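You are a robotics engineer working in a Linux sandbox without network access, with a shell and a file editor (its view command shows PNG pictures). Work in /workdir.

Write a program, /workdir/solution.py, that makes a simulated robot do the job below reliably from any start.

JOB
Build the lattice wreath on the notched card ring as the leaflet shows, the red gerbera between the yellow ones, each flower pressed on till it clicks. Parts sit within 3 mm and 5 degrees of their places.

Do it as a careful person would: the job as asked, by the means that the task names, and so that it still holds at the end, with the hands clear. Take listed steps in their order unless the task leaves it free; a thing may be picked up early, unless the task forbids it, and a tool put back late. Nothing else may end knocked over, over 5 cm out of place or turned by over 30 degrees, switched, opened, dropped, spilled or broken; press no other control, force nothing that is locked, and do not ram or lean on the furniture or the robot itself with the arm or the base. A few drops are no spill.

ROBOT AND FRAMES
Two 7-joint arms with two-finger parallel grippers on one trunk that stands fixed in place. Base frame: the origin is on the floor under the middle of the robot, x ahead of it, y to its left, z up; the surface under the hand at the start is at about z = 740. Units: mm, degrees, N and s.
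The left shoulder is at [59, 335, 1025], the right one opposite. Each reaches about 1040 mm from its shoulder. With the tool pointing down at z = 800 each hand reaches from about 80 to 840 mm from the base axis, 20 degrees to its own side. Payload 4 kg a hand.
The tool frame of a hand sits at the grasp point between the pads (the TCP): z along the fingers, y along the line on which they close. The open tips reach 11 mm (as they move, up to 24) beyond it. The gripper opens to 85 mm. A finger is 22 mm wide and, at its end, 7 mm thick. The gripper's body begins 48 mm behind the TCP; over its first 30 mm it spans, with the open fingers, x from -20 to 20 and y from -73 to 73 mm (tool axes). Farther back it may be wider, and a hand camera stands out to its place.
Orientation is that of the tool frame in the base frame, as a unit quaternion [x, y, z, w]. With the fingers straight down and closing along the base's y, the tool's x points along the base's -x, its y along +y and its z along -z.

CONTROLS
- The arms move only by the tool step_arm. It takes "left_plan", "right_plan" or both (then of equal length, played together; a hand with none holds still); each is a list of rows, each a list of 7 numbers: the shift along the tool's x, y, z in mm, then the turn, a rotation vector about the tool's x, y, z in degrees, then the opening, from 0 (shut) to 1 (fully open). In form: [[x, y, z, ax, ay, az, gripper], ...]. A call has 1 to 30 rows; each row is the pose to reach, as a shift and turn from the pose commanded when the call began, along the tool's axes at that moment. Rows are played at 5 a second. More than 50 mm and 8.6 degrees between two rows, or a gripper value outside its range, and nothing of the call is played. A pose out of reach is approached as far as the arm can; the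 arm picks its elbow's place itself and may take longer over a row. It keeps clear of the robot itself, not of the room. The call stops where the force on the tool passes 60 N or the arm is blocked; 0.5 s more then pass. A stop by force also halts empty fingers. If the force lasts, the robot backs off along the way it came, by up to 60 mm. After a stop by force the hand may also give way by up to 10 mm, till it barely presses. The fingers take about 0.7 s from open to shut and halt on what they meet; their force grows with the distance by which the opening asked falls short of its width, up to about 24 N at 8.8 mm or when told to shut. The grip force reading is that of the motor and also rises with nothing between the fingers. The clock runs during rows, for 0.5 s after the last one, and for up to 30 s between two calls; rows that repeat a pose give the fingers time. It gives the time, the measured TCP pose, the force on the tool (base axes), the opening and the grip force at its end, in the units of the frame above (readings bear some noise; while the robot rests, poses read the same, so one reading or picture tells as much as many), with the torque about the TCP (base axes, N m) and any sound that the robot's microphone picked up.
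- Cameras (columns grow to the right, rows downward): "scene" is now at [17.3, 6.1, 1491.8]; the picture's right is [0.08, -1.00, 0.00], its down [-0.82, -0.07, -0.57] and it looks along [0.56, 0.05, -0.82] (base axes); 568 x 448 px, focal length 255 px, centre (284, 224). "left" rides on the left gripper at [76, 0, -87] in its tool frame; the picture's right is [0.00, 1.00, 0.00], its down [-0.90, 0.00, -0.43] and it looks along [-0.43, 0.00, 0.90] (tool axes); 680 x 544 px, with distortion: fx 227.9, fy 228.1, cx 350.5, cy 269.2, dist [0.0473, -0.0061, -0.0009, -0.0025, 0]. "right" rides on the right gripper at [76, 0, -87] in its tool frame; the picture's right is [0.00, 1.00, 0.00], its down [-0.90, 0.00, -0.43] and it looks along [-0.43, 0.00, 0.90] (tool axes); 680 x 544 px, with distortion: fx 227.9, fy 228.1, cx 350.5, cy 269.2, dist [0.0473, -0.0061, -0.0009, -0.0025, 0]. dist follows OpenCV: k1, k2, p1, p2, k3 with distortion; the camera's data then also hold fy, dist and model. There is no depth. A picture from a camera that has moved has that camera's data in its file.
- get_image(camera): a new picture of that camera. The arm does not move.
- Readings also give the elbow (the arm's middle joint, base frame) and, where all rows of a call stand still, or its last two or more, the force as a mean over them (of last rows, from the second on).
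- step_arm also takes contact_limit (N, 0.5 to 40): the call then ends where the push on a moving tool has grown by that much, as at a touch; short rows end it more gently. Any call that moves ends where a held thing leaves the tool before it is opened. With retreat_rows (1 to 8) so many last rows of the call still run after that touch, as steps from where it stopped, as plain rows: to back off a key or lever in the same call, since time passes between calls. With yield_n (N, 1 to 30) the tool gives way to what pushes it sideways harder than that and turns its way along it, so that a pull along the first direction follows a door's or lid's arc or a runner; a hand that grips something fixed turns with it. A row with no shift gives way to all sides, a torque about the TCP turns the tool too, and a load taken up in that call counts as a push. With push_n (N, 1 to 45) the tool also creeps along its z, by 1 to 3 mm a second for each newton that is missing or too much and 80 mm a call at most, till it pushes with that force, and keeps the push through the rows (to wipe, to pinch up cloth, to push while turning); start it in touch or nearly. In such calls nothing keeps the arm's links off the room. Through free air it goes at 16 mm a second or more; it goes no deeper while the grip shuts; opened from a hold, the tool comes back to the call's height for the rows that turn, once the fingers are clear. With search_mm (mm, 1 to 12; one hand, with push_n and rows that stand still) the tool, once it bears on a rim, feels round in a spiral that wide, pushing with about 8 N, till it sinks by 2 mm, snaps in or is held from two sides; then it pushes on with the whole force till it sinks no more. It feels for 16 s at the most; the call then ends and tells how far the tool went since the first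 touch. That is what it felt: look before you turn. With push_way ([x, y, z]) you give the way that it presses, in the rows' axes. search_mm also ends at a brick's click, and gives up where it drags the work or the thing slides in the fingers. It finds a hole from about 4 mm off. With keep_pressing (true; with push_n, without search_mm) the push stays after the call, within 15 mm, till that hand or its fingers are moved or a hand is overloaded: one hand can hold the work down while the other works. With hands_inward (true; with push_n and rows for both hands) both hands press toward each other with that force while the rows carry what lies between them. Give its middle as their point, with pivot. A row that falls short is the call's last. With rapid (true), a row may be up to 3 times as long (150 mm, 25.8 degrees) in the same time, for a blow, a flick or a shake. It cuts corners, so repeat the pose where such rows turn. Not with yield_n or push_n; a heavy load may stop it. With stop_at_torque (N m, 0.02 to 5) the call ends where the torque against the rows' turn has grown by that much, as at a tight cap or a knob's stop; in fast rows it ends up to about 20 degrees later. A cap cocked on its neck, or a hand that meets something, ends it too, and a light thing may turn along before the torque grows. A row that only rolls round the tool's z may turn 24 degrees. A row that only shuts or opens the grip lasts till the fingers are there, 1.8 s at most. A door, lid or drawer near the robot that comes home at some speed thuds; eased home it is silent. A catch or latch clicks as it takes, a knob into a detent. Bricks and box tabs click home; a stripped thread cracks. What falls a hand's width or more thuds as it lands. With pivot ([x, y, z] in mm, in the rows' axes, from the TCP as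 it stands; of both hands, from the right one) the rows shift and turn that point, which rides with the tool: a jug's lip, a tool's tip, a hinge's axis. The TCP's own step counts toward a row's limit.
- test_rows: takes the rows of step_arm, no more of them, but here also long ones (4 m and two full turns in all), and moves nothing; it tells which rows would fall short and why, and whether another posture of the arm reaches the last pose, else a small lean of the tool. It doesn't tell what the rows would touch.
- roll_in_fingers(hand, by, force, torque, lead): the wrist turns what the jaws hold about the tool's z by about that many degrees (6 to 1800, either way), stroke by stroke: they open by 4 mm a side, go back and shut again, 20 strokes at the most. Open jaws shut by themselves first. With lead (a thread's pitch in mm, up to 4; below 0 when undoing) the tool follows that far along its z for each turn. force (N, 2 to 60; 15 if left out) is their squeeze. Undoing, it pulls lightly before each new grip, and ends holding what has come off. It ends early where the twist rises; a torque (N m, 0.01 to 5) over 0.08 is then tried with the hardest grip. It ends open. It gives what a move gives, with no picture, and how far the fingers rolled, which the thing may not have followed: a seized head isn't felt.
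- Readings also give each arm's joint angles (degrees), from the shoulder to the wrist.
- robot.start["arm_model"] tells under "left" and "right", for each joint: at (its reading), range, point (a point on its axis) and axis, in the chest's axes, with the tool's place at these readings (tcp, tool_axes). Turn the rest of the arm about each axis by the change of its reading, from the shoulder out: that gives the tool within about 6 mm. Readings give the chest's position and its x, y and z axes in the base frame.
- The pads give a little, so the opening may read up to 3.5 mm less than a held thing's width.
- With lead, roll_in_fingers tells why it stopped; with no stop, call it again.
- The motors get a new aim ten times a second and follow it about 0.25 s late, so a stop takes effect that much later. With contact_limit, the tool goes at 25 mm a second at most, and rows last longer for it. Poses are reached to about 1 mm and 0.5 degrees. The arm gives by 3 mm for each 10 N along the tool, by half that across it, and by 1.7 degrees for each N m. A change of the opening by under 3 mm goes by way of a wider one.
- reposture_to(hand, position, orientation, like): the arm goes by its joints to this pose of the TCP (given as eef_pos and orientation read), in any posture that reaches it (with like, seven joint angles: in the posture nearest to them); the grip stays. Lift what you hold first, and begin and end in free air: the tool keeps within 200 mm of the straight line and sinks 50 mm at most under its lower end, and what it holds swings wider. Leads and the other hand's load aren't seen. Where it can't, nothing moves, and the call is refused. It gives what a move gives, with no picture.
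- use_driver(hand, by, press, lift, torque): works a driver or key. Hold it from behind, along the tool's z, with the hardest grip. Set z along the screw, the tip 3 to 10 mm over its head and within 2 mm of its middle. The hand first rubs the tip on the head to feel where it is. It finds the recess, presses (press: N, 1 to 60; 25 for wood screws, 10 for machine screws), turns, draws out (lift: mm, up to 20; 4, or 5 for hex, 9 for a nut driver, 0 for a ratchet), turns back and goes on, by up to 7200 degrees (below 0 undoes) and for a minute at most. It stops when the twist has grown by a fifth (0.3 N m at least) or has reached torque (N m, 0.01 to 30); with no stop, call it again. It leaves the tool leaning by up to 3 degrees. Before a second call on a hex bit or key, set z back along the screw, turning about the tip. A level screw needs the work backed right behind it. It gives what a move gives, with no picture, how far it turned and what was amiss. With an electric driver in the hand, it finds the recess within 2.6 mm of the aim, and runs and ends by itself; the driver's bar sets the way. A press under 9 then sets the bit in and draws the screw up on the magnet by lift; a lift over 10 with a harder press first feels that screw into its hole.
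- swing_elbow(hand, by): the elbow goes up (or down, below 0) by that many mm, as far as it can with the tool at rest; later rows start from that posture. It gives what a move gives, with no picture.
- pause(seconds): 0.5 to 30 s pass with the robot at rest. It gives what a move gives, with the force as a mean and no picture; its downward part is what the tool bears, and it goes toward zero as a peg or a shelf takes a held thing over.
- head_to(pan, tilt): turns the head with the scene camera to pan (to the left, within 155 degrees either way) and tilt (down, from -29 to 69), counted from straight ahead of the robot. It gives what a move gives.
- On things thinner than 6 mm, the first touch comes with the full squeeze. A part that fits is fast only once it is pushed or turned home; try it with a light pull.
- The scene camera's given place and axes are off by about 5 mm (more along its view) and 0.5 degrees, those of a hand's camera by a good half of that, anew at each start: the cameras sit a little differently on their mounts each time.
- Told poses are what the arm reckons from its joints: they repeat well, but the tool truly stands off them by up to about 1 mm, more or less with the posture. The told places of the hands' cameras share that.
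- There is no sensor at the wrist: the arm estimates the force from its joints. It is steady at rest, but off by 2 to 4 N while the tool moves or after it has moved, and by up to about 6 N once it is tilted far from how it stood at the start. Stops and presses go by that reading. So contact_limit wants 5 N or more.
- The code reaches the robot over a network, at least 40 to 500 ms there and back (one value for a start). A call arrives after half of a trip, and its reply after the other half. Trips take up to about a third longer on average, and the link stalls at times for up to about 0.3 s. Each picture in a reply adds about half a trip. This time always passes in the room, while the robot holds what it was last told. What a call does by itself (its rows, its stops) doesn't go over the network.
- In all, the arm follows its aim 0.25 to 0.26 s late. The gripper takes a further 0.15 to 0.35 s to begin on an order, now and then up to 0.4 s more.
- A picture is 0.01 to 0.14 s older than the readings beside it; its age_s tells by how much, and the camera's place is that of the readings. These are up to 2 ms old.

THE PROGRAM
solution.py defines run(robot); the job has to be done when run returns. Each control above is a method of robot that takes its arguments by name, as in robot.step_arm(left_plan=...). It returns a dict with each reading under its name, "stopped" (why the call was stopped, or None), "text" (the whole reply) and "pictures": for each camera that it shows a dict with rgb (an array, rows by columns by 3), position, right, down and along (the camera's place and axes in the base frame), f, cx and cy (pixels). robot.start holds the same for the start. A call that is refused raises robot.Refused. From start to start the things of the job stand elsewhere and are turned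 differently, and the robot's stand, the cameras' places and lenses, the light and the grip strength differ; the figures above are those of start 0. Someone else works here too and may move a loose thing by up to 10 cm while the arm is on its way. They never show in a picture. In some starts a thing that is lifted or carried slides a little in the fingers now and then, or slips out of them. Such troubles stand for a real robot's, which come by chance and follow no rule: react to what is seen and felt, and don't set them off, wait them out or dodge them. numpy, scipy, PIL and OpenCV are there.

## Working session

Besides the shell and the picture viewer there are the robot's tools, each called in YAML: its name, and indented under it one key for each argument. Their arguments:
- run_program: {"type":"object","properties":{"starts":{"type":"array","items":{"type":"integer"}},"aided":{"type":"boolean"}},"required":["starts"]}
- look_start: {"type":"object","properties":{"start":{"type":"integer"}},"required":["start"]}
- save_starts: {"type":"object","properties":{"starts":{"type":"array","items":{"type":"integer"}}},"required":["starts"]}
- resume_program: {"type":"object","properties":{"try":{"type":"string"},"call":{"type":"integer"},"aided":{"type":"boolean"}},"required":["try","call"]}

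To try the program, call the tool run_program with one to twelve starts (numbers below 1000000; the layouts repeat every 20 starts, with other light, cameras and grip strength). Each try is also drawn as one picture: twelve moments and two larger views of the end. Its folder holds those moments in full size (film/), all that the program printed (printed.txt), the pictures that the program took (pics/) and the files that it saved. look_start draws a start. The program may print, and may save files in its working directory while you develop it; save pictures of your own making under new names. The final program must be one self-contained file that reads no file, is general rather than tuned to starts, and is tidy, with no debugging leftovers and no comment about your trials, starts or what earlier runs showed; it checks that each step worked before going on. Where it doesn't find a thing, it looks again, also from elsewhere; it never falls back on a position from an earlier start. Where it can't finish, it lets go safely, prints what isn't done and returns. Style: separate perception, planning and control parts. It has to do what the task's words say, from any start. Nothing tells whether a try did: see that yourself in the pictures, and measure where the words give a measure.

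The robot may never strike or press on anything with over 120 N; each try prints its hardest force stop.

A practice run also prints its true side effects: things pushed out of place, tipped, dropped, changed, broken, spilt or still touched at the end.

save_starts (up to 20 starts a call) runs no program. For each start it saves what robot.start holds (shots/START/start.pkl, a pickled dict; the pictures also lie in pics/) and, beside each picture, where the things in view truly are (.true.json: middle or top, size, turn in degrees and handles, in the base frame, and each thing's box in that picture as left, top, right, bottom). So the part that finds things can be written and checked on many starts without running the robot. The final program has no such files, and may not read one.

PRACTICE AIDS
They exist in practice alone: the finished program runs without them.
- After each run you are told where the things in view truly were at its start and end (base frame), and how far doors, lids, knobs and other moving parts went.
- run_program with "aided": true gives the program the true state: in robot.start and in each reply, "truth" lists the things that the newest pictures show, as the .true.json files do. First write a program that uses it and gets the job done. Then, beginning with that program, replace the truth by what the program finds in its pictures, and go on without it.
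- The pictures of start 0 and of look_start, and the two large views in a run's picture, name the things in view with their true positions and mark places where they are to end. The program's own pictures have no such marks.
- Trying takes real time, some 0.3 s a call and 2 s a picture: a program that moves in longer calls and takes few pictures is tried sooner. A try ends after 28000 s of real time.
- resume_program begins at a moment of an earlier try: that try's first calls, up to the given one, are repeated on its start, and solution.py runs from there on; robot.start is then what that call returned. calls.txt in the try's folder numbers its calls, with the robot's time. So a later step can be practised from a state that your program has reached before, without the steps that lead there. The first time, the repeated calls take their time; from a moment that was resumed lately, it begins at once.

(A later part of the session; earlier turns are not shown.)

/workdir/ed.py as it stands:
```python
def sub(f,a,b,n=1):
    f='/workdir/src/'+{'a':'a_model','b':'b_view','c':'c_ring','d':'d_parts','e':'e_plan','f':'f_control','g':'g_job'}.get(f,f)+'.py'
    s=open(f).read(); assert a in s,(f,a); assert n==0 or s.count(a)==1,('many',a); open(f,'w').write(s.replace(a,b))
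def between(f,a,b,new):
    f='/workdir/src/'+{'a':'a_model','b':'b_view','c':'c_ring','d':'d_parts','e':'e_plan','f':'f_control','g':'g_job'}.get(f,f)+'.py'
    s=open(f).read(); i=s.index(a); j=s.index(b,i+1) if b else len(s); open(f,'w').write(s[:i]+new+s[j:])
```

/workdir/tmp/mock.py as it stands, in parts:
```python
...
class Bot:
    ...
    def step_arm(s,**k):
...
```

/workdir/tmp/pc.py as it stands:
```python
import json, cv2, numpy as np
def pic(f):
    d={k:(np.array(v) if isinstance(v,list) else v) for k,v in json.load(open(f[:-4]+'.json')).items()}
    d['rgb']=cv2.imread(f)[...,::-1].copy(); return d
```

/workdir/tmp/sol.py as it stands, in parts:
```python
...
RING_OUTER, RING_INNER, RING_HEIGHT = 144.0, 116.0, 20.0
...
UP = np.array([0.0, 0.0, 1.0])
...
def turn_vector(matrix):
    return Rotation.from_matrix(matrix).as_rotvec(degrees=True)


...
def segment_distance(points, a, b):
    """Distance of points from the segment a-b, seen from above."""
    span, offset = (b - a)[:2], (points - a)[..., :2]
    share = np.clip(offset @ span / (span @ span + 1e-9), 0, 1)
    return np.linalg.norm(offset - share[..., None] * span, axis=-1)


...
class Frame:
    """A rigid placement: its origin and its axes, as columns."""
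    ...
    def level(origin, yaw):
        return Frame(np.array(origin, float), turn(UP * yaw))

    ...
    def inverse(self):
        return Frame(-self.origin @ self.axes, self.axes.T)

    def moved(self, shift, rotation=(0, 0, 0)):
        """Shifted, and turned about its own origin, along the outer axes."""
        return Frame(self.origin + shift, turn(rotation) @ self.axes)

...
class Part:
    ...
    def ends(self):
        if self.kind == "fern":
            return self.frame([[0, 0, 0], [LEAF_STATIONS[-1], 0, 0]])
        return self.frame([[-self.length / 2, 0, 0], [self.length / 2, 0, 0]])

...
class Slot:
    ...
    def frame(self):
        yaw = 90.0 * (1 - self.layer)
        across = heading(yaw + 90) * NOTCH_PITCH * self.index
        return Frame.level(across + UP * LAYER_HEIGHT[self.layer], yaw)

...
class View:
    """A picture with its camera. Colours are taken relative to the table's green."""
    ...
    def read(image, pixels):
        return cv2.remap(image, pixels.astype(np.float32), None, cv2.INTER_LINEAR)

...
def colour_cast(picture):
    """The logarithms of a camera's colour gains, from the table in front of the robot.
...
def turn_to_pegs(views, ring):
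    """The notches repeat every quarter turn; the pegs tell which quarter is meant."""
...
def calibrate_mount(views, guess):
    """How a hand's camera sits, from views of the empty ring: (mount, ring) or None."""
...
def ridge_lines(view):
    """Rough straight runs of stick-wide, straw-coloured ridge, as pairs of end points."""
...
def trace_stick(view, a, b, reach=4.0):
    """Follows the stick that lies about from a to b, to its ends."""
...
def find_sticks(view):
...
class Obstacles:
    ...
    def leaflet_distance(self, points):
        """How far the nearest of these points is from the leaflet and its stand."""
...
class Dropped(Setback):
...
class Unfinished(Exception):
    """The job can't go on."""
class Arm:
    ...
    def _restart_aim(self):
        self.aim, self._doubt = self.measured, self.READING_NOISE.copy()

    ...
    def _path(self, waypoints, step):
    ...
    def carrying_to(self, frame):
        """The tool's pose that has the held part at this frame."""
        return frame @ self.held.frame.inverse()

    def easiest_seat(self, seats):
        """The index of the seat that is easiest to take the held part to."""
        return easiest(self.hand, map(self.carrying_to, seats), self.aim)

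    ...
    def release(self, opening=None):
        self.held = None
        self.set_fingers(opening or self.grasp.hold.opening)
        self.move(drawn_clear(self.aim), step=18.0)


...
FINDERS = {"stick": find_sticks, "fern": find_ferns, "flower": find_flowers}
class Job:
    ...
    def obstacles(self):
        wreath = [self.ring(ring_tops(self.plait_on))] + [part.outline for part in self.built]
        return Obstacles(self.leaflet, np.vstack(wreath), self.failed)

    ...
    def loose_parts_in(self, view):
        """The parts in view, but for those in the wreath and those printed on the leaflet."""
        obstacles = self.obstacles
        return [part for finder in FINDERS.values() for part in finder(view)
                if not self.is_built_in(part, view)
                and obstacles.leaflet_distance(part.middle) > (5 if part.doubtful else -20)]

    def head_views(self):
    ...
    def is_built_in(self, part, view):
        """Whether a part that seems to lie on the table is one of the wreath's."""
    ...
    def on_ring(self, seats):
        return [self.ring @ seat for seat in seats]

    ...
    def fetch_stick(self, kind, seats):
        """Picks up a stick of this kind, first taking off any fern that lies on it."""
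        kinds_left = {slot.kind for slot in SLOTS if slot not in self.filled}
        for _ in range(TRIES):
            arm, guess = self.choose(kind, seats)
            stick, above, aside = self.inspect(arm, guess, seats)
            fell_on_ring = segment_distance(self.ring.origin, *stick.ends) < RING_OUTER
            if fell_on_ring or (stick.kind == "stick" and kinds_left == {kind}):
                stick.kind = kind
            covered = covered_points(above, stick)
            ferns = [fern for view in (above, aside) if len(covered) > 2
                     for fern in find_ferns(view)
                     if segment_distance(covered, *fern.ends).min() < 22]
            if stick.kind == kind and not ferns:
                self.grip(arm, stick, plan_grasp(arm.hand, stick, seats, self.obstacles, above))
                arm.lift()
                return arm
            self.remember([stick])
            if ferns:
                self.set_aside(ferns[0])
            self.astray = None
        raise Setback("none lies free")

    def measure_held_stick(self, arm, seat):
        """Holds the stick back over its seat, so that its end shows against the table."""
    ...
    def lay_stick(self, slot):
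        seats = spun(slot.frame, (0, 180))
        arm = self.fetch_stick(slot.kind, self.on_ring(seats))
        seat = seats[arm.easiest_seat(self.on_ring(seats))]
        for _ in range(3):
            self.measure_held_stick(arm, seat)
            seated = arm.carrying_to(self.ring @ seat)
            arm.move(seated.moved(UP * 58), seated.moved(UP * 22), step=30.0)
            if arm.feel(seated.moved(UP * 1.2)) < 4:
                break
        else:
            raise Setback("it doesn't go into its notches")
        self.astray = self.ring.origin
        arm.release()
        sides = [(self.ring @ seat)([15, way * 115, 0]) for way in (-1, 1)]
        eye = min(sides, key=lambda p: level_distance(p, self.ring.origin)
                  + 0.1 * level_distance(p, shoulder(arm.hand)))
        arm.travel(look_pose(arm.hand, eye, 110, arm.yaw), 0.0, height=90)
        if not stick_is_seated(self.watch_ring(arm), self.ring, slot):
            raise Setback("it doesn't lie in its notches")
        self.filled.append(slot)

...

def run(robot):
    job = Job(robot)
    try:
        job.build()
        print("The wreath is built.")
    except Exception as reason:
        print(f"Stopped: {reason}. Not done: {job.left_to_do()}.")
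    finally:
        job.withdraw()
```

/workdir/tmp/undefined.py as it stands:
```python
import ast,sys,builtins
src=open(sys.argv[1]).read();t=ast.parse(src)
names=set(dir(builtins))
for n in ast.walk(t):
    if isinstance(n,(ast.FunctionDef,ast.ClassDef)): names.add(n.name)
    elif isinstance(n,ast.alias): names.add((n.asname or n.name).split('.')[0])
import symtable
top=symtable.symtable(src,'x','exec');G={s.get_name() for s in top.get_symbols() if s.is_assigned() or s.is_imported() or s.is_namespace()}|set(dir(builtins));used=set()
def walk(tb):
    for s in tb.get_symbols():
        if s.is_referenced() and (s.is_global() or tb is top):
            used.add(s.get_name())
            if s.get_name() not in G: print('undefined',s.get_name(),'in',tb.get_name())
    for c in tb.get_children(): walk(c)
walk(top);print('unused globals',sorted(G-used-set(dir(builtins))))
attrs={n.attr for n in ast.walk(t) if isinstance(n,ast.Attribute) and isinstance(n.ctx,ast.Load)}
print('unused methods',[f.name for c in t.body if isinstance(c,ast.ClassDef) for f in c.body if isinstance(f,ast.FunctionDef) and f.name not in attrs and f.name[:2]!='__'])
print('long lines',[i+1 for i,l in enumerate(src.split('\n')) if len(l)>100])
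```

```bash
cd /workdir; cat src/e_plan.py
```

```text
# ======================================================================================
# Planning: tool poses for looking, gripping and placing
# ======================================================================================

STICK_OPENING, FERN_OPENING, PLAIT_OPENING, WIDE_OPENING = 18.0, 28.0, 50.0, 71.0
TRAVEL_HEIGHT = 108.0               # of the TCP: what it holds then clears the flowers
MOST_LEAN = 72.0                    # of the tool from upright, with its camera on top
MOST_GRIP_LEAN = 35.0               # and with its camera underneath
OUT_OF_REACH = 1000.0
SURVEY_HEIGHT = 250.0
SURVEY_PLACES = [(470, -250), (640, -330), (560, 30), (470, 330), (470, -520), (620, 300),
                 (400, 0), (470, 560)]


def tool_pose(place, yaw, lean=np.zeros(3)):
    """The tool pointing down; at yaw zero its camera is on the robot's side."""
    return Frame(np.array(place, float), turn(lean) @ turn(UP * yaw) @ TOOL_DOWN)


def drawn_back(pose, distance):
    return pose.moved(-distance * pose.axes[:, 2])


def drawn_clear(pose):
    """The tool drawn back along its fingers till they are above what they have let go of."""
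    return drawn_back(pose, 35 / max(0.3, -pose.axes[2, 2]))


def yaw_and_lean(pose):
    lean = swing(-UP, pose.axes[:, 2])
    return angle_of(-(turn(-lean) @ pose.axes)[:, 0]), lean


def shoulder(hand):
    return SHOULDER * [1, SIDE[hand], 1]


def stretch(hand, pose):
    """How far the wrist would be from the shoulder."""
    return float(np.linalg.norm(pose([0, 0, -WRIST_TO_TCP]) - shoulder(hand)))


def twist(hand, pose):
    """The last joint's share of the yaw, from one end of its range; 180 is the middle."""
    outward = angle_of(pose.origin - shoulder(hand))
    return SIDE[hand] * (yaw_and_lean(pose)[0] - outward) % 360


def unwound_yaw(hand, pose):
    """The pose's yaw, counted so that turning between two never crosses the joint's stop."""
    return angle_of(pose.origin - shoulder(hand)) + SIDE[hand] * twist(hand, pose)


def wrist_angles(hand, pose):
    """About how far the wrist would be bent and the forearm rolled, with the elbow up."""
    span, reach = pose([0, 0, -WRIST_TO_TCP]) - shoulder(hand), stretch(hand, pose)
    hinge = unit(np.cross(UP, span))
    cosine = np.clip((reach ** 2 + FOREARM ** 2 - UPPER_ARM ** 2) / (2 * reach * FOREARM), -1, 1)
    bend = swing(turn(hinge * np.degrees(np.arccos(cosine))) @ span, pose.axes[:, 2])
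    return np.linalg.norm(bend), np.degrees(np.arccos(hinge @ unit(bend)))


def strain(hand, pose):
    """A cost: near zero for an easy pose, OUT_OF_REACH and more for an impossible one."""
    reach, off_middle = stretch(hand, pose), abs(twist(hand, pose) - 180)
    bend, roll = wrist_angles(hand, pose)
    return (OUT_OF_REACH * (not ARM_FOLDED < reach < ARM_SPAN or off_middle > 165 or bend > 115)
            + 0.3 * max(0, reach - 640, 320 - reach) + 1.5 * max(0, off_middle - 130)
            + 5 * max(0, bend - 100, 35 - bend) + 3 * max(0, roll - 85)
            + 3 * np.linalg.norm(yaw_and_lean(pose)[1]))


def hand_boxes(width, opening):
    """The room that the hand takes while its fingers close from this opening to this width.

    Each box reaches from the wrist to a z of the tool, and lies on both sides of its y:
    (least x, most x, least y, most y, z).
    """
    inner, outer, tip = width / 2, opening / 2, tip_reach(width)
    return [(-11, 11, inner, outer + 8, tip), (-11, 11, inner, outer + 14, tip - 6),
            (-15, 15, inner, outer + 28, tip - 37), (-20, 20, inner, outer + 36, tip - 47),
            (-45, 100, 0, 35, -76)]


def hand_corners(pose, width, opening):
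    return pose([(x, way * y, z) for *xs, _, y, z in hand_boxes(width, opening)
                 for x in xs for way in (-1, 1)])


def ring_tops(plait_on):
    """Points on top of the ring or its plait, and of the pegs."""
    radii = PEG_CIRCLE + np.array([-1, 0, 1]) * (PLAIT_WIDTH / 2 if plait_on else 14)
    rim = heading(np.arange(0, 360, 2.0)) * radii[:, None, None]
    height = RING_HEIGHT + PLAIT_HEIGHT * plait_on
    return np.vstack([*(rim + UP * height), PEGS + UP * PEG_HEIGHT])


@dataclass
class Obstacles:
    """What a hand has to keep clear of."""
    leaflet: Frame                  # or None
    wreath: np.ndarray              # points on top of all that is built
    failed: list                    # tool poses at which the fingers got no hold

    def leaflet_distance(self, points):
        """How far the nearest of these points is from the leaflet and its stand."""
        if self.leaflet is None:
            return np.inf
        x, y, z = np.moveaxis(self.leaflet.inverse()(points), -1, 0)
        c, s, _ = heading(LEAFLET_LEAN)
        outside = [z * s - x * c, np.abs(y) - LEAFLET_WIDTH / 2, z - LEAFLET_HEIGHT]
        return np.max(outside, axis=0).min()

    def hidden(self, points, eye):
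        """Whether the leaflet stands between the eye and any of these points."""
        return self.leaflet_distance(np.linspace(eye, points, 20)[:-1]) < 0

    def hand_room(self, pose, opening):
        """How far the fingers, their knuckles and the camera are from the leaflet."""
        return self.leaflet_distance(hand_corners(pose, opening, opening))

    def crowding(self, pose, opening):
        """A cost for bringing the hand near the leaflet."""
        return 10 * max(0, 11 - self.hand_room(pose, opening))

    def wrist_room(self, pose):
        wrist = pose([0, 0, -WRIST_TO_TCP])
        return min(self.leaflet_distance(wrist), np.linalg.norm(self.wreath - wrist, axis=1).min())

    def overlap(self, pose, width, opening):
        """How far the hand would have to draw back to be clear of the wreath."""
        x, y, z = pose.inverse()(self.wreath).T
        margin = 1.5
        return max((reach + margin - z)[(x0 - margin < x) & (x < x1 + margin) & (y0 < np.abs(y))
                                        & (np.abs(y) < y1 + margin)].max(initial=0)
                   for x0, x1, y0, y1, reach in hand_boxes(width, opening))

    def failures_at(self, pose):
        """About how often a grasp like this one has failed."""
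        def likeness(other):
            turned = np.linalg.norm(turn_vector(pose.axes.T @ other.axes))
            apart = np.hypot(level_distance(pose.origin, other.origin) / 8, wrap(turned, 180) / 20)
            return np.exp(-apart ** 2) * (1.0 if turned < 90 else 0.5)

        return sum(map(likeness, self.failed))


def within_reach(hand, pose, pivot, axis=None):
    """The pose, leant about the pivot by as little as brings it within the arm's reach."""
    if axis is None:
        axis = unit(np.cross(UP, pose.origin - shoulder(hand)))
    leans = np.outer(sorted(np.arange(-30.0, 31), key=abs), axis)
    wrists = Rotation.from_rotvec(leans, degrees=True).apply(pose([0, 0, -WRIST_TO_TCP]) - pivot)
    reached = np.linalg.norm(wrists + pivot + UP * 30 - shoulder(hand), axis=1) < ARM_SPAN - 4
    return pose.turned_about(pivot, leans[reached.argmax()])


def look_pose(hand, eye, height, yaw):
    """The tool at this height with its camera over the point eye, or as near as it gets."""
    pose = tool_pose(at_height(eye + heading(yaw) * CAMERA_PLACE[0], height), yaw)
    while stretch(hand, pose) < ARM_FOLDED + 5:
        pose = pose.moved([5, 0, 0])
    return within_reach(hand, pose, pose.origin)


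def survey_pose(hand, place):
    yaw = 90.0 * SIDE[hand]
    return look_pose(hand, at_height(place, 0) - heading(yaw) * 40, SURVEY_HEIGHT, yaw)


def rest_pose(hand):
    return tool_pose(at_height([380, 500 * SIDE[hand]], SURVEY_HEIGHT), 90.0 * SIDE[hand])


def rest_posture(hand):
    """About the joint angles at rest, with the elbow up."""
    pose = rest_pose(hand)
    inward = -SIDE[hand] * angle_of(pose.origin - shoulder(hand))
    return [float(inward), 15.0, 0.0, 100.0, 0.0, 65.0, float(180 - twist(hand, pose))]


def nearer_hand(place):
    return "left" if place[1] > 0 else "right"


def calibration_poses(hand, middle):
    """Views of the ring from all round, near and far."""
    outward = angle_of(middle - shoulder(hand))
    poses = []
    for turned, height, ahead in ((45, 150, 30), (110, 85, -25), (170, 170, 35),
                                  (230, 85, -25), (295, 130, 20)):
        yaw = outward + SIDE[hand] * turned
        poses.append(tool_pose(at_height(middle + heading(yaw) * ahead, height), yaw))
    return poses


def inspection_poses(hand, part, yaw, obstacles, other_side):
    """Two poses from which to measure a part: to its side, and over it."""
    def looking_from(place):
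        poses = (look_pose(hand, place, height + rise, yaw) for rise in range(0, 400, 10))
        return next(pose for pose in poses if obstacles.hand_room(pose, FULL_OPENING) > 0)

    def cost(pose):
        return (strain(hand, pose) + obstacles.crowding(pose, FULL_OPENING)
                + pose.origin @ [0.2, 0, 5] + 200 * obstacles.hidden(part.ends, pose(CAMERA_PLACE)))

    height, back = (185.0, 60) if part.family == "stick" else (97.0, 38)
    eye = part.place - heading(yaw) * back
    best, other = sorted((looking_from(eye + heading(yaw + way) * (40 + height / 2))
                          for way in (-90, 90)), key=cost)
    return other if other_side and cost(other) < cost(best) + 100 else best, looking_from(eye)


@dataclass
class Hold:
    """A way to hold a part."""
    tips: np.ndarray                # the point between the ends of the fingers
    yaw: float
    up: np.ndarray                  # from there toward the wrist
    width: float                    # once the fingers hold the part
    opening: float                  # on the way in
    play: float = 3.5               # by how much the width may be off
    spare: float = 0.0              # by how much higher the fingers would still hold it
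    cost: float = 0.0
    makeshift: bool = False         # good only for putting the part down elsewhere


@dataclass
class Grasp:
    hold: Hold
    pose: Frame
    cost: float
    raised: float = 0.0             # by how much the tool stays above the hold, to clear the wreath


def stick_holds(stick):
    """Off the middle, so that one end shows under the hand's camera, and best so that the
    fingers will come down between the sticks of the first layer."""
    costs = ({56: 0, 44: 25, 68: 30, 36: 40} if stick.kind == "long"
             else {20: 0, 32: 25, 44: 30, 54: 20})
    return [Hold(stick.frame([way * offset, 0, 0]) - UP * 5.5,
                 angle_of(-way * stick.frame.axes[:, 0]), UP, 2 * STICK_RADIUS, STICK_OPENING,
                 spare=3.0, cost=cost)
            for way in (1, -1) for offset, cost in costs.items()]


def leant_up(yaw, lean):
    """Toward the wrist of a hand that leans by this angle to its camera's side."""
    return turn(-lean * heading(yaw + 90)) @ UP


def collar_holds(fern):
    """Best with the leaf under the hand's camera. Where the fern is hemmed in, the fingers
    may stand off the middle, open less, or come down over the leaf."""
    holds = []
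    for way, shift, tighter in product(range(0, 360, 30), (0, -5, 5), (0, 6)):
        over_leaf, yaw = way % 180 != 0, fern.frame.yaw + way
        tips = fern.frame(UP * COLLAR_HEIGHT / 2) + heading(yaw) * shift
        holds.append(Hold(tips if over_leaf else tips - UP * 3, yaw, UP, 2 * COLLAR_RADIUS,
                          FERN_OPENING - tighter, play=7.5 if fern.doubtful else 3.5,
                          spare=1.0 if over_leaf else 3.5,
                          cost={180: 0, 0: 60}.get(way, 110) + 8 * abs(shift) + 6 * tighter,
                          makeshift=over_leaf))
    return holds


def leaf_holds(fern):
    """Across the leaf, for a fern whose collar can't be got at."""
    holds, roll = [], abs(fern.frame.axes[2, 1])
    for station, way, tighter in product(range(27, 73, 9), (180, 0), (0, 7)):
        half_width = np.interp(station, LEAF_STATIONS, LEAF_HALF_WIDTHS) + 1
        width = 2 * half_width * np.sqrt(1 - roll ** 2)
        holds.append(Hold(fern.frame([station, 0, 2]) - UP * (7 + half_width * roll),
                          fern.frame.yaw + way, UP, width, width + 14 - tighter, play=7.0,
                          spare=5.0, cost=220 + 2 * abs(station - 45) + 6 * tighter,
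                          makeshift=True))
    return holds


def fern_holds(fern):
    """For one that is upside down the hand leans over the leaf, to have more room to turn."""
    holds = collar_holds(fern) + leaf_holds(fern)
    if fern.frame.tilt < 90:
        return holds
    yaw = fern.frame.yaw + 180
    leaning = Hold(fern.frame([-8, 0, COLLAR_HEIGHT - 2]), yaw, leant_up(yaw, MOST_GRIP_LEAN),
                   2 * COLLAR_RADIUS, FERN_OPENING, spare=1.0, makeshift=True)
    return [leaning] + [replace(hold, cost=hold.cost + 300) for hold in holds]


def flower_holds(flower):
    """By the rim. A tipped flower is taken across its level diameter, facing the hand's
    camera; if it is tipped far, the hand leans that way too, to have more room to turn."""
    normal, radius = flower.frame.axes[:, 2], FLOWER_RADIUS[flower.kind]
    lean = np.clip(flower.frame.tilt - 50, 0, MOST_GRIP_LEAN)
    holds = []
    for yaw, shift, tighter in product(np.arange(0, 360, 15.0), (0, -6, 6), (0, 7)):
        roll, away, up = abs(normal @ heading(yaw + 90)), normal @ heading(yaw), leant_up(yaw, lean)
        tips = flower.frame(UP * PETAL_HEIGHT) + heading(yaw) * shift - up * (14 + roll * radius)
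        if roll < 0.45 and away < (0.6 if lean == 0 else 0.05):
            holds.append(Hold(tips, yaw, up, 2 * radius, 2 * radius + 16 - tighter, spare=13.0,
                              cost=150 * roll + 10 * abs(shift) + 6 * tighter,
                              makeshift=flower.frame.tilt > 1))
    return holds


HOLDS = {"stick": stick_holds, "fern": fern_holds, "flower": flower_holds}


def finger_clutter(view, pose, hold):
    """How much of the room for the open fingers and their knuckles isn't over bare table."""
    def share(across, depth):
        points = [[[x, y, depth] for x in range(-14, 15, 2)] for y in (*across, *-across)]
        bare, clear = view.sample(pose(points), view.bare, view.clear)
        return float((clear - bare).mean())

    tip = tip_reach(hold.width)
    return (share(np.arange(hold.width / 2 + 3, hold.opening / 2 + 11), tip - 4)
            + 0.3 * share(hold.opening / 2 + np.arange(15.0, 40, 3), tip - 45))


def grasp_for(hand, hold, view, lean=0.0, may_roll=True):
    """The tool's pose for a hold. It leans toward the robot by the given angle, and further
    if its reach needs it. The view, if any, shows what is in the way of the fingers."""
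    first = tool_pose(hold.tips + hold.up * tip_reach(hold.width), hold.yaw, swing(UP, hold.up))
    first = first.turned_about(hold.tips, [0, -lean, 0])
    poses = [within_reach(hand, first, hold.tips, first.axes[:, 1])]
    if may_roll:
        poses.append(within_reach(hand, first, hold.tips))
    costs = [strain(hand, pose) + 300 * abs(pose.axes[:, 1] @ hold.up) for pose in poses]
    pose = poses[int(np.argmin(costs))]
    pitch, roll, steepness = np.abs(pose.axes[2])
    dip = 9 * pitch + (hold.width / 2 + 7) * roll
    rise = max(0, TABLE + 0.3 + dip - hold.tips[2]) / steepness
    pose = drawn_back(pose, rise)
    clutter = finger_clutter(view, pose, hold) if view else 0
    return Grasp(hold, pose, hold.cost + min(costs) + 200 * clutter
                 + 40 * max(0, rise - hold.spare - 4) + 0.02 * abs(twist(hand, pose) - 100))


def plan_grasp(hand, part, seats, obstacles, view=None):
    """The easiest grasp for taking a stick, fern or flower to one of these seats, if any.

    The hand leans toward the robot where the leaflet is near or the seats are far.
    """
    best = None
    for hold in sorted(HOLDS[part.family](part), key=lambda hold: hold.cost):
        if best and best.cost < hold.cost:
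            break
        for lean in (0, 8, 16):
            grasp = grasp_for(hand, hold, view, lean)
            overlap = obstacles.overlap(grasp.pose, hold.width, hold.opening)
            grasp.raised = min(overlap, hold.spare)
            grasp.pose = drawn_back(grasp.pose, grasp.raised)
            crowding = obstacles.crowding(grasp.pose, hold.opening)
            grasp.cost += (crowding + 5 * overlap + 150 * np.sqrt(max(0, overlap - hold.spare - 1))
                           + 150 * obstacles.failures_at(grasp.pose))
            to_tool = held_frame(grasp.pose, part).inverse()
            at_seat = min((strain(hand, seat @ to_tool) for seat in seats if not hold.makeshift),
                          default=0)
            grasp.cost += 0.5 * at_seat
            if view:
                grasp.cost += 0.05 * abs(wrap(hold.yaw - yaw_and_lean(view.tool)[0]))
            best = grasp if not best or grasp.cost < best.cost else best
            if not crowding and at_seat < OUT_OF_REACH:
                break
    return best


def plan_plait_grasp(hand, plait, ring, obstacles, view):
    """A grasp across the plait's rim, on the side of the ring that faces this arm."""
    grasps = []
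    for angle, way in product(np.arange(0, 360, 7.5), (-90, 90)):
        if np.abs(wrap(angle - np.array(PEG_ANGLES))).min() < 12:
            continue
        hold = Hold(plait(heading(angle) * PEG_CIRCLE + UP * 2), plait.yaw + angle + way,
                    plait.axes[:, 2], PLAIT_WIDTH, PLAIT_OPENING)
        grasp = grasp_for(hand, hold, view, may_roll=False)
        grasp.cost += (strain(hand, ring @ plait.inverse() @ grasp.pose)
                       + 0.3 * abs(wrap(ring.yaw + angle - 135 * SIDE[hand]))
                       + obstacles.crowding(grasp.pose, hold.opening)
                       + 10 * obstacles.overlap(grasp.pose, hold.width, hold.opening)
                       + 150 * obstacles.failures_at(grasp.pose))
        grasps.append(grasp)
    return min(grasps, key=lambda grasp: grasp.cost)


def observer_pose(hand, ring, holder):
    """Where the free hand watches the eyelets that are far from the holding hand."""
    pegs = ring(PEGS)
    far = pegs[level_distance(pegs, holder.origin) > 150].mean(axis=0) - ring.origin
    return look_pose(hand, ring.origin + unit(far) * 75, 135, angle_of(far))


def held_frame(tool, part):
    """A part's frame in the tool. The pads centre it, and a stick they also square up."""
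    held = tool.inverse() @ part.frame
    if part.kind == "plait":
        return held
    if part.family == "stick":
        along = held.axes[:, 0] * np.sign(held.axes[0, 0])
        pitch = np.degrees(np.arctan2(-along[2], along[0]))
        return Frame(held.origin * [1, 0, 1], turn([0, pitch, 0]) @ turn([180, 0, 0]))
    if part.family == "flower":
        held.axes = turn(swing(-UP, held.axes[:, 2])) @ turn([180, 0, 0])
    gripped = held(UP * (PETAL_HEIGHT if part.family == "flower" else COLLAR_HEIGHT / 2))
    return held.moved([0, -gripped[1], 0])


def spun(frame, angles):
    return [frame @ Frame.level([0, 0, 0], angle) for angle in angles]


def easiest(hand, poses, tool_now):
    """The index of the pose that is easiest for the arm to go to."""
    return int(np.argmin([strain(hand, pose) + 0.05 * abs(twist(hand, pose) - twist(hand, tool_now))
                          for pose in poses]))


def leaf_straddle(hand, seat, tool_now):
    """The tool astride the plait, where a fern's leaf should lie on it."""
    place = seat([LEAF_MIDDLE[0], 0, tip_reach(FULL_OPENING) - 1])
    poses = [tool_pose(place, seat.yaw + way) for way in (0, 180)]
    return poses[easiest(hand, poses, tool_now)]


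def setting_down_pose(hand, held, hold, spot, obstacles):
    """The tool's pose that stands the held part on this spot: as upright as the hand gets
    it, unless that isn't enough for it to fall the right way up."""
    def posed(yaw):
        tool = tool_pose(spot, yaw)
        part = tool @ held.frame
        if part.tilt < MOST_LEAN + 85:
            tool = tool.moved(0, unit(swing(part.axes[:, 2], UP)) * min(part.tilt, MOST_LEAN))
            part = tool @ held.frame
        middle = Part(held.kind, Frame.level(part.origin, part.yaw)).middle
        corners = hand_corners(tool, hold.width, WIDE_OPENING)[:, 2]
        lowest = min(*Part(held.kind, part).outline[:, 2], *corners, *(corners[-4:] - 10))
        return tool.moved(spot - [middle[0], middle[1], lowest - 1])

    def cost(pose):
        # A fern is easiest to take again if it lies across the table.
        askew = abs(heading((pose @ held.frame).yaw)[0]) if held.kind == "fern" else 0
        return (strain(hand, pose) + strain(hand, drawn_clear(pose).moved(UP * 50)) + 30 * askew
                - 60 * pose.axes[0, 2] + 5 * max(0, 110 - obstacles.wrist_room(pose))
                + obstacles.crowding(pose, WIDE_OPENING)
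                + 20 * obstacles.overlap(pose, hold.width, WIDE_OPENING))

    return min(map(posed, np.arange(0, 360, 15.0)), key=cost)


def free_place(view, hand, near, ring):
    """A bare spot on the table that this hand reaches with ease, or None."""
    grid = view.footprint(0, 0.25)
    bare = ndimage.median_filter(view.sample(grid.points, view.bare), 2) > 0.5
    room = ndimage.distance_transform_edt(np.pad(bare, 1))[1:-1, 1:-1] / grid.scale
    good = ((room > 72) & (level_distance(grid.points, ring.origin) > RING_OUTER)
            & (np.abs(grid.points[..., 1]) < 580)
            & (np.abs(level_distance(grid.points, shoulder(hand)) - 480) < 170))
    spots = grid.points[good]
    if not len(spots):
        return None
    worth = (np.minimum(room[good], 105) - 0.15 * level_distance(spots, near)
             - 0.3 * np.maximum(level_distance(spots, shoulder(hand)) - 520, 0))
    return spots[worth.argmax()]
```

```bash
cd /workdir; cat > tmp/t70.py <<'E'
import sys; sys.path.insert(0,'/workdir/tmp')
import sol, numpy as np
from pc import pic
from sol import *
np.set_printoptions(suppress=True, precision=1, linewidth=200)
D='/workdir/runs/036_start2024/pics/'
cast=colour_cast(pic(D+'000_right.png'))
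views=[View(pic(D+f'{n:03d}_right.png'),cast,np.zeros(6),0,85) for n in (36,39,42,44,48)]
res=calibrate_mount(views,Frame.level([383,-57,740],0))
mount,ring=res; ring=turn_to_pegs(views,ring); print(mount,ring.origin,ring.yaw)
v=View(pic(D+'128_right.png'),cast,mount,0,85)
for a,b in ridge_lines(v):
    t=trace_stick(v,a,b)
    print('line',a,b, t and (t.ends.ravel(),t.whole,round(t.yellowness,2)))
for s in find_sticks(v): print(s.kind,s.place,round(s.frame.yaw,1),round(s.length),s.doubtful)
E
python3 tmp/t70.py
```

```text
[-0.3  2.1 -0.8 -0.1 -0.1 -0. ] [379.6 -57.7 740. ] 1.432019373265035
line [ 384.9 -177.9  750. ] [379.2  57.1 750. ] (array([ 385. , -178.6,  750. ,  379.3,   60.5,  749.9]), True, 1.93)
line [ 313.7 -331.1  750. ] [ 507.4 -330.9  750. ] (array([ 310.1, -331.2,  750.1,  513.1, -330.7,  749.8]), False, 1.49)
line [ 461.7 -174.1  750. ] [456.3  35.9 750. ] (array([ 462.9, -186.1,  750. ,  454.6,   67.7,  750. ]), True, 1.97)
line [ 313.7 -359.5  750. ] [ 507.4 -357.9  750. ] (array([ 310. , -359.5,  750. ,  513.2, -357.7,  749.8]), False, 1.44)
line [ 422.2 -169.1  750. ] [417.7  52.2 750. ] (array([ 422.4, -170.2,  750. ,  417.1,   83.2,  750. ]), True, 1.99)
line [ 347.1 -175.4  750. ] [341.6  52.2 750. ] (array([ 347.6, -192.2,  750. ,  341.2,   82.6,  749.9]), True, 1.69)
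line [702.3 127.1 750. ] [ 698.9 -229.1  750. ] (array([ 700.8,  132. ,  748.8,  696.7, -235.1,  748.4]), False, -1.1)
line [ 217.8 -247.9  750. ] [219.4 129.7 750. ] (array([ 216.6, -258. ,  750.9,  217.5,  -43.5,  750.9]), False, -1.12)
line [ 327.4 -237.3  750. ] [ 454.9 -237.   750. ] (array([ 322.2, -237.2,  749.9,  469.6, -236.7,  749.7]), False, 0.33)
line [ 321.1 -380.9  750. ] [ 511.2 -380.3  750. ] None
line [754.9 -31.2 750. ] [876.1 -40.5 750. ] None
line [712.3  75.1 750. ] [798.6  88.6 750. ] None
stick [382.2 -59.  750. ] 91.4 239 False
stick [ 411.5 -330.9  750. ] 0.3 203 False
long [458.7 -59.2 750. ] 91.9 254 False
stick [ 411.6 -358.6  750. ] 0.6 203 False
long [419.8 -43.5 750. ] 91.2 253 False
long [344.5 -54.8 750. ] 91.3 275 False
```

```bash
cd /workdir; python3 - <<'E'
import sys; sys.path.insert(0,'/workdir')
from ed import *
sub('g','''        return [part for finder in FINDERS.values() for part in finder(view)
                if not self.is_built_in(part, view)
                and obstacles.leaflet_distance(part.middle) > (5 if part.doubtful else -20)]
''','''        return [replace(part, kind="stick") if self.fell_on_ring(part) else part
                for finder in FINDERS.values() for part in finder(view)
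                if not self.is_built_in(part, view)
                and obstacles.leaflet_distance(part.middle) > (5 if part.doubtful else -20)]

    def fell_on_ring(self, part):
        """Whether this is a stick that lies on the ring, against which its length doesn't show."""
        return part.family == "stick" and segment_distance(self.ring.origin, *part.ends) < RING_OUTER
''')
sub('g','''            fell_on_ring = segment_distance(self.ring.origin, *stick.ends) < RING_OUTER
            if fell_on_ring or (stick.kind == "stick" and kinds_left == {kind}):
''','''            if self.fell_on_ring(stick) or (stick.kind == "stick" and kinds_left == {kind}):
''')
sub('g','''        seat = seats[arm.easiest_seat(self.on_ring(seats))]
        for _ in range(3):
            self.measure_held_stick(arm, seat)
''','''        seat = seats[arm.easiest_seat(self.on_ring(seats))]
        self.astray = self.ring.origin
        for _ in range(3):
            self.measure_held_stick(arm, seat)
''')
sub('g','''        self.astray = self.ring.origin
        arm.release()
        sides =''','''        arm.release()
        sides =''')
E
python3 - <<'E'
p='/workdir/src/dev.py'
s=open(p).read()
s=s.replace('''def run(robot):
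    global _S''','''_mhs = Job.measure_held_stick; _LATED = set()
def _lmhs(j, arm, seat):
    _mhs(j, arm, seat)
    if len(j.filled) not in _LATED:
        _LATED.add(len(j.filled))
        if _rng.random() < globals().get('_LATE', 0):
            seated = arm.carrying_to(j.ring @ seat)
            P = arm._path([seated.moved(UP * 58), seated.moved(UP * 22)], 30.0); P = [arm.aim] * 2 + P + P[-1:] * 2
            n = _rng.integers(0, len(P) - 3); st = [arm.aim.inverse() @ p for p in P]
            arm.reply = _S.step_arm(**{arm.hand + '_plan': [[*map(float, s.origin), *map(float, turn_vector(s.axes)), 0.0 if i < n else 0.2] for i, s in enumerate(st)]})
            print(f'  #{_S.n} FORCED DROP of {arm.held.kind} late, row {n} of {len(P)}')
            arm._restart_aim(); arm.held = None; arm.opening = 18.0
            raise Dropped(arm.aim.origin)
Job.measure_held_stick = _lmhs
if globals().get('_LATTICE'):
    def _stop(j): raise Unfinished('LATTICE DONE')
    Job.lay_plait = _stop
def run(robot):
    global _S''')
open(p,'w').write(s)
E
./build.sh dev "_LATE=0.6;_LATTICE=1"; python3 tmp/undefined.py tmp/sol.py; awk 'length>100' tmp/sol.py; cat build.sh
```

```text
unused globals ['Slot', 'run']
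unused methods []
long lines [2253]
        return part.family == "stick" and segment_distance(self.ring.origin, *part.ends) < RING_OUTER
#!/bin/bash
cd /workdir; cat src/[a-z]_*.py > tmp/sol.py; cp tmp/sol.py solution.py
if [ "$1" = dev ]; then echo "$2" >> solution.py; cat src/dev.py >> solution.py; fi
python3 -c "import solution"
```

```bash
cd /workdir; python3 - <<'E'
import sys; sys.path.insert(0,'/workdir')
from ed import *
sub('g','''        return part.family == "stick" and segment_distance(self.ring.origin, *part.ends) < RING_OUTER
''','''        return (part.family == "stick"
                and segment_distance(self.ring.origin, *part.ends) < RING_OUTER)
''')
E
./build.sh dev "_LATE=0.6;_LATTICE=1"; python3 tmp/undefined.py tmp/sol.py
```

```text
unused globals ['Slot', 'run']
unused methods []
long lines []
```

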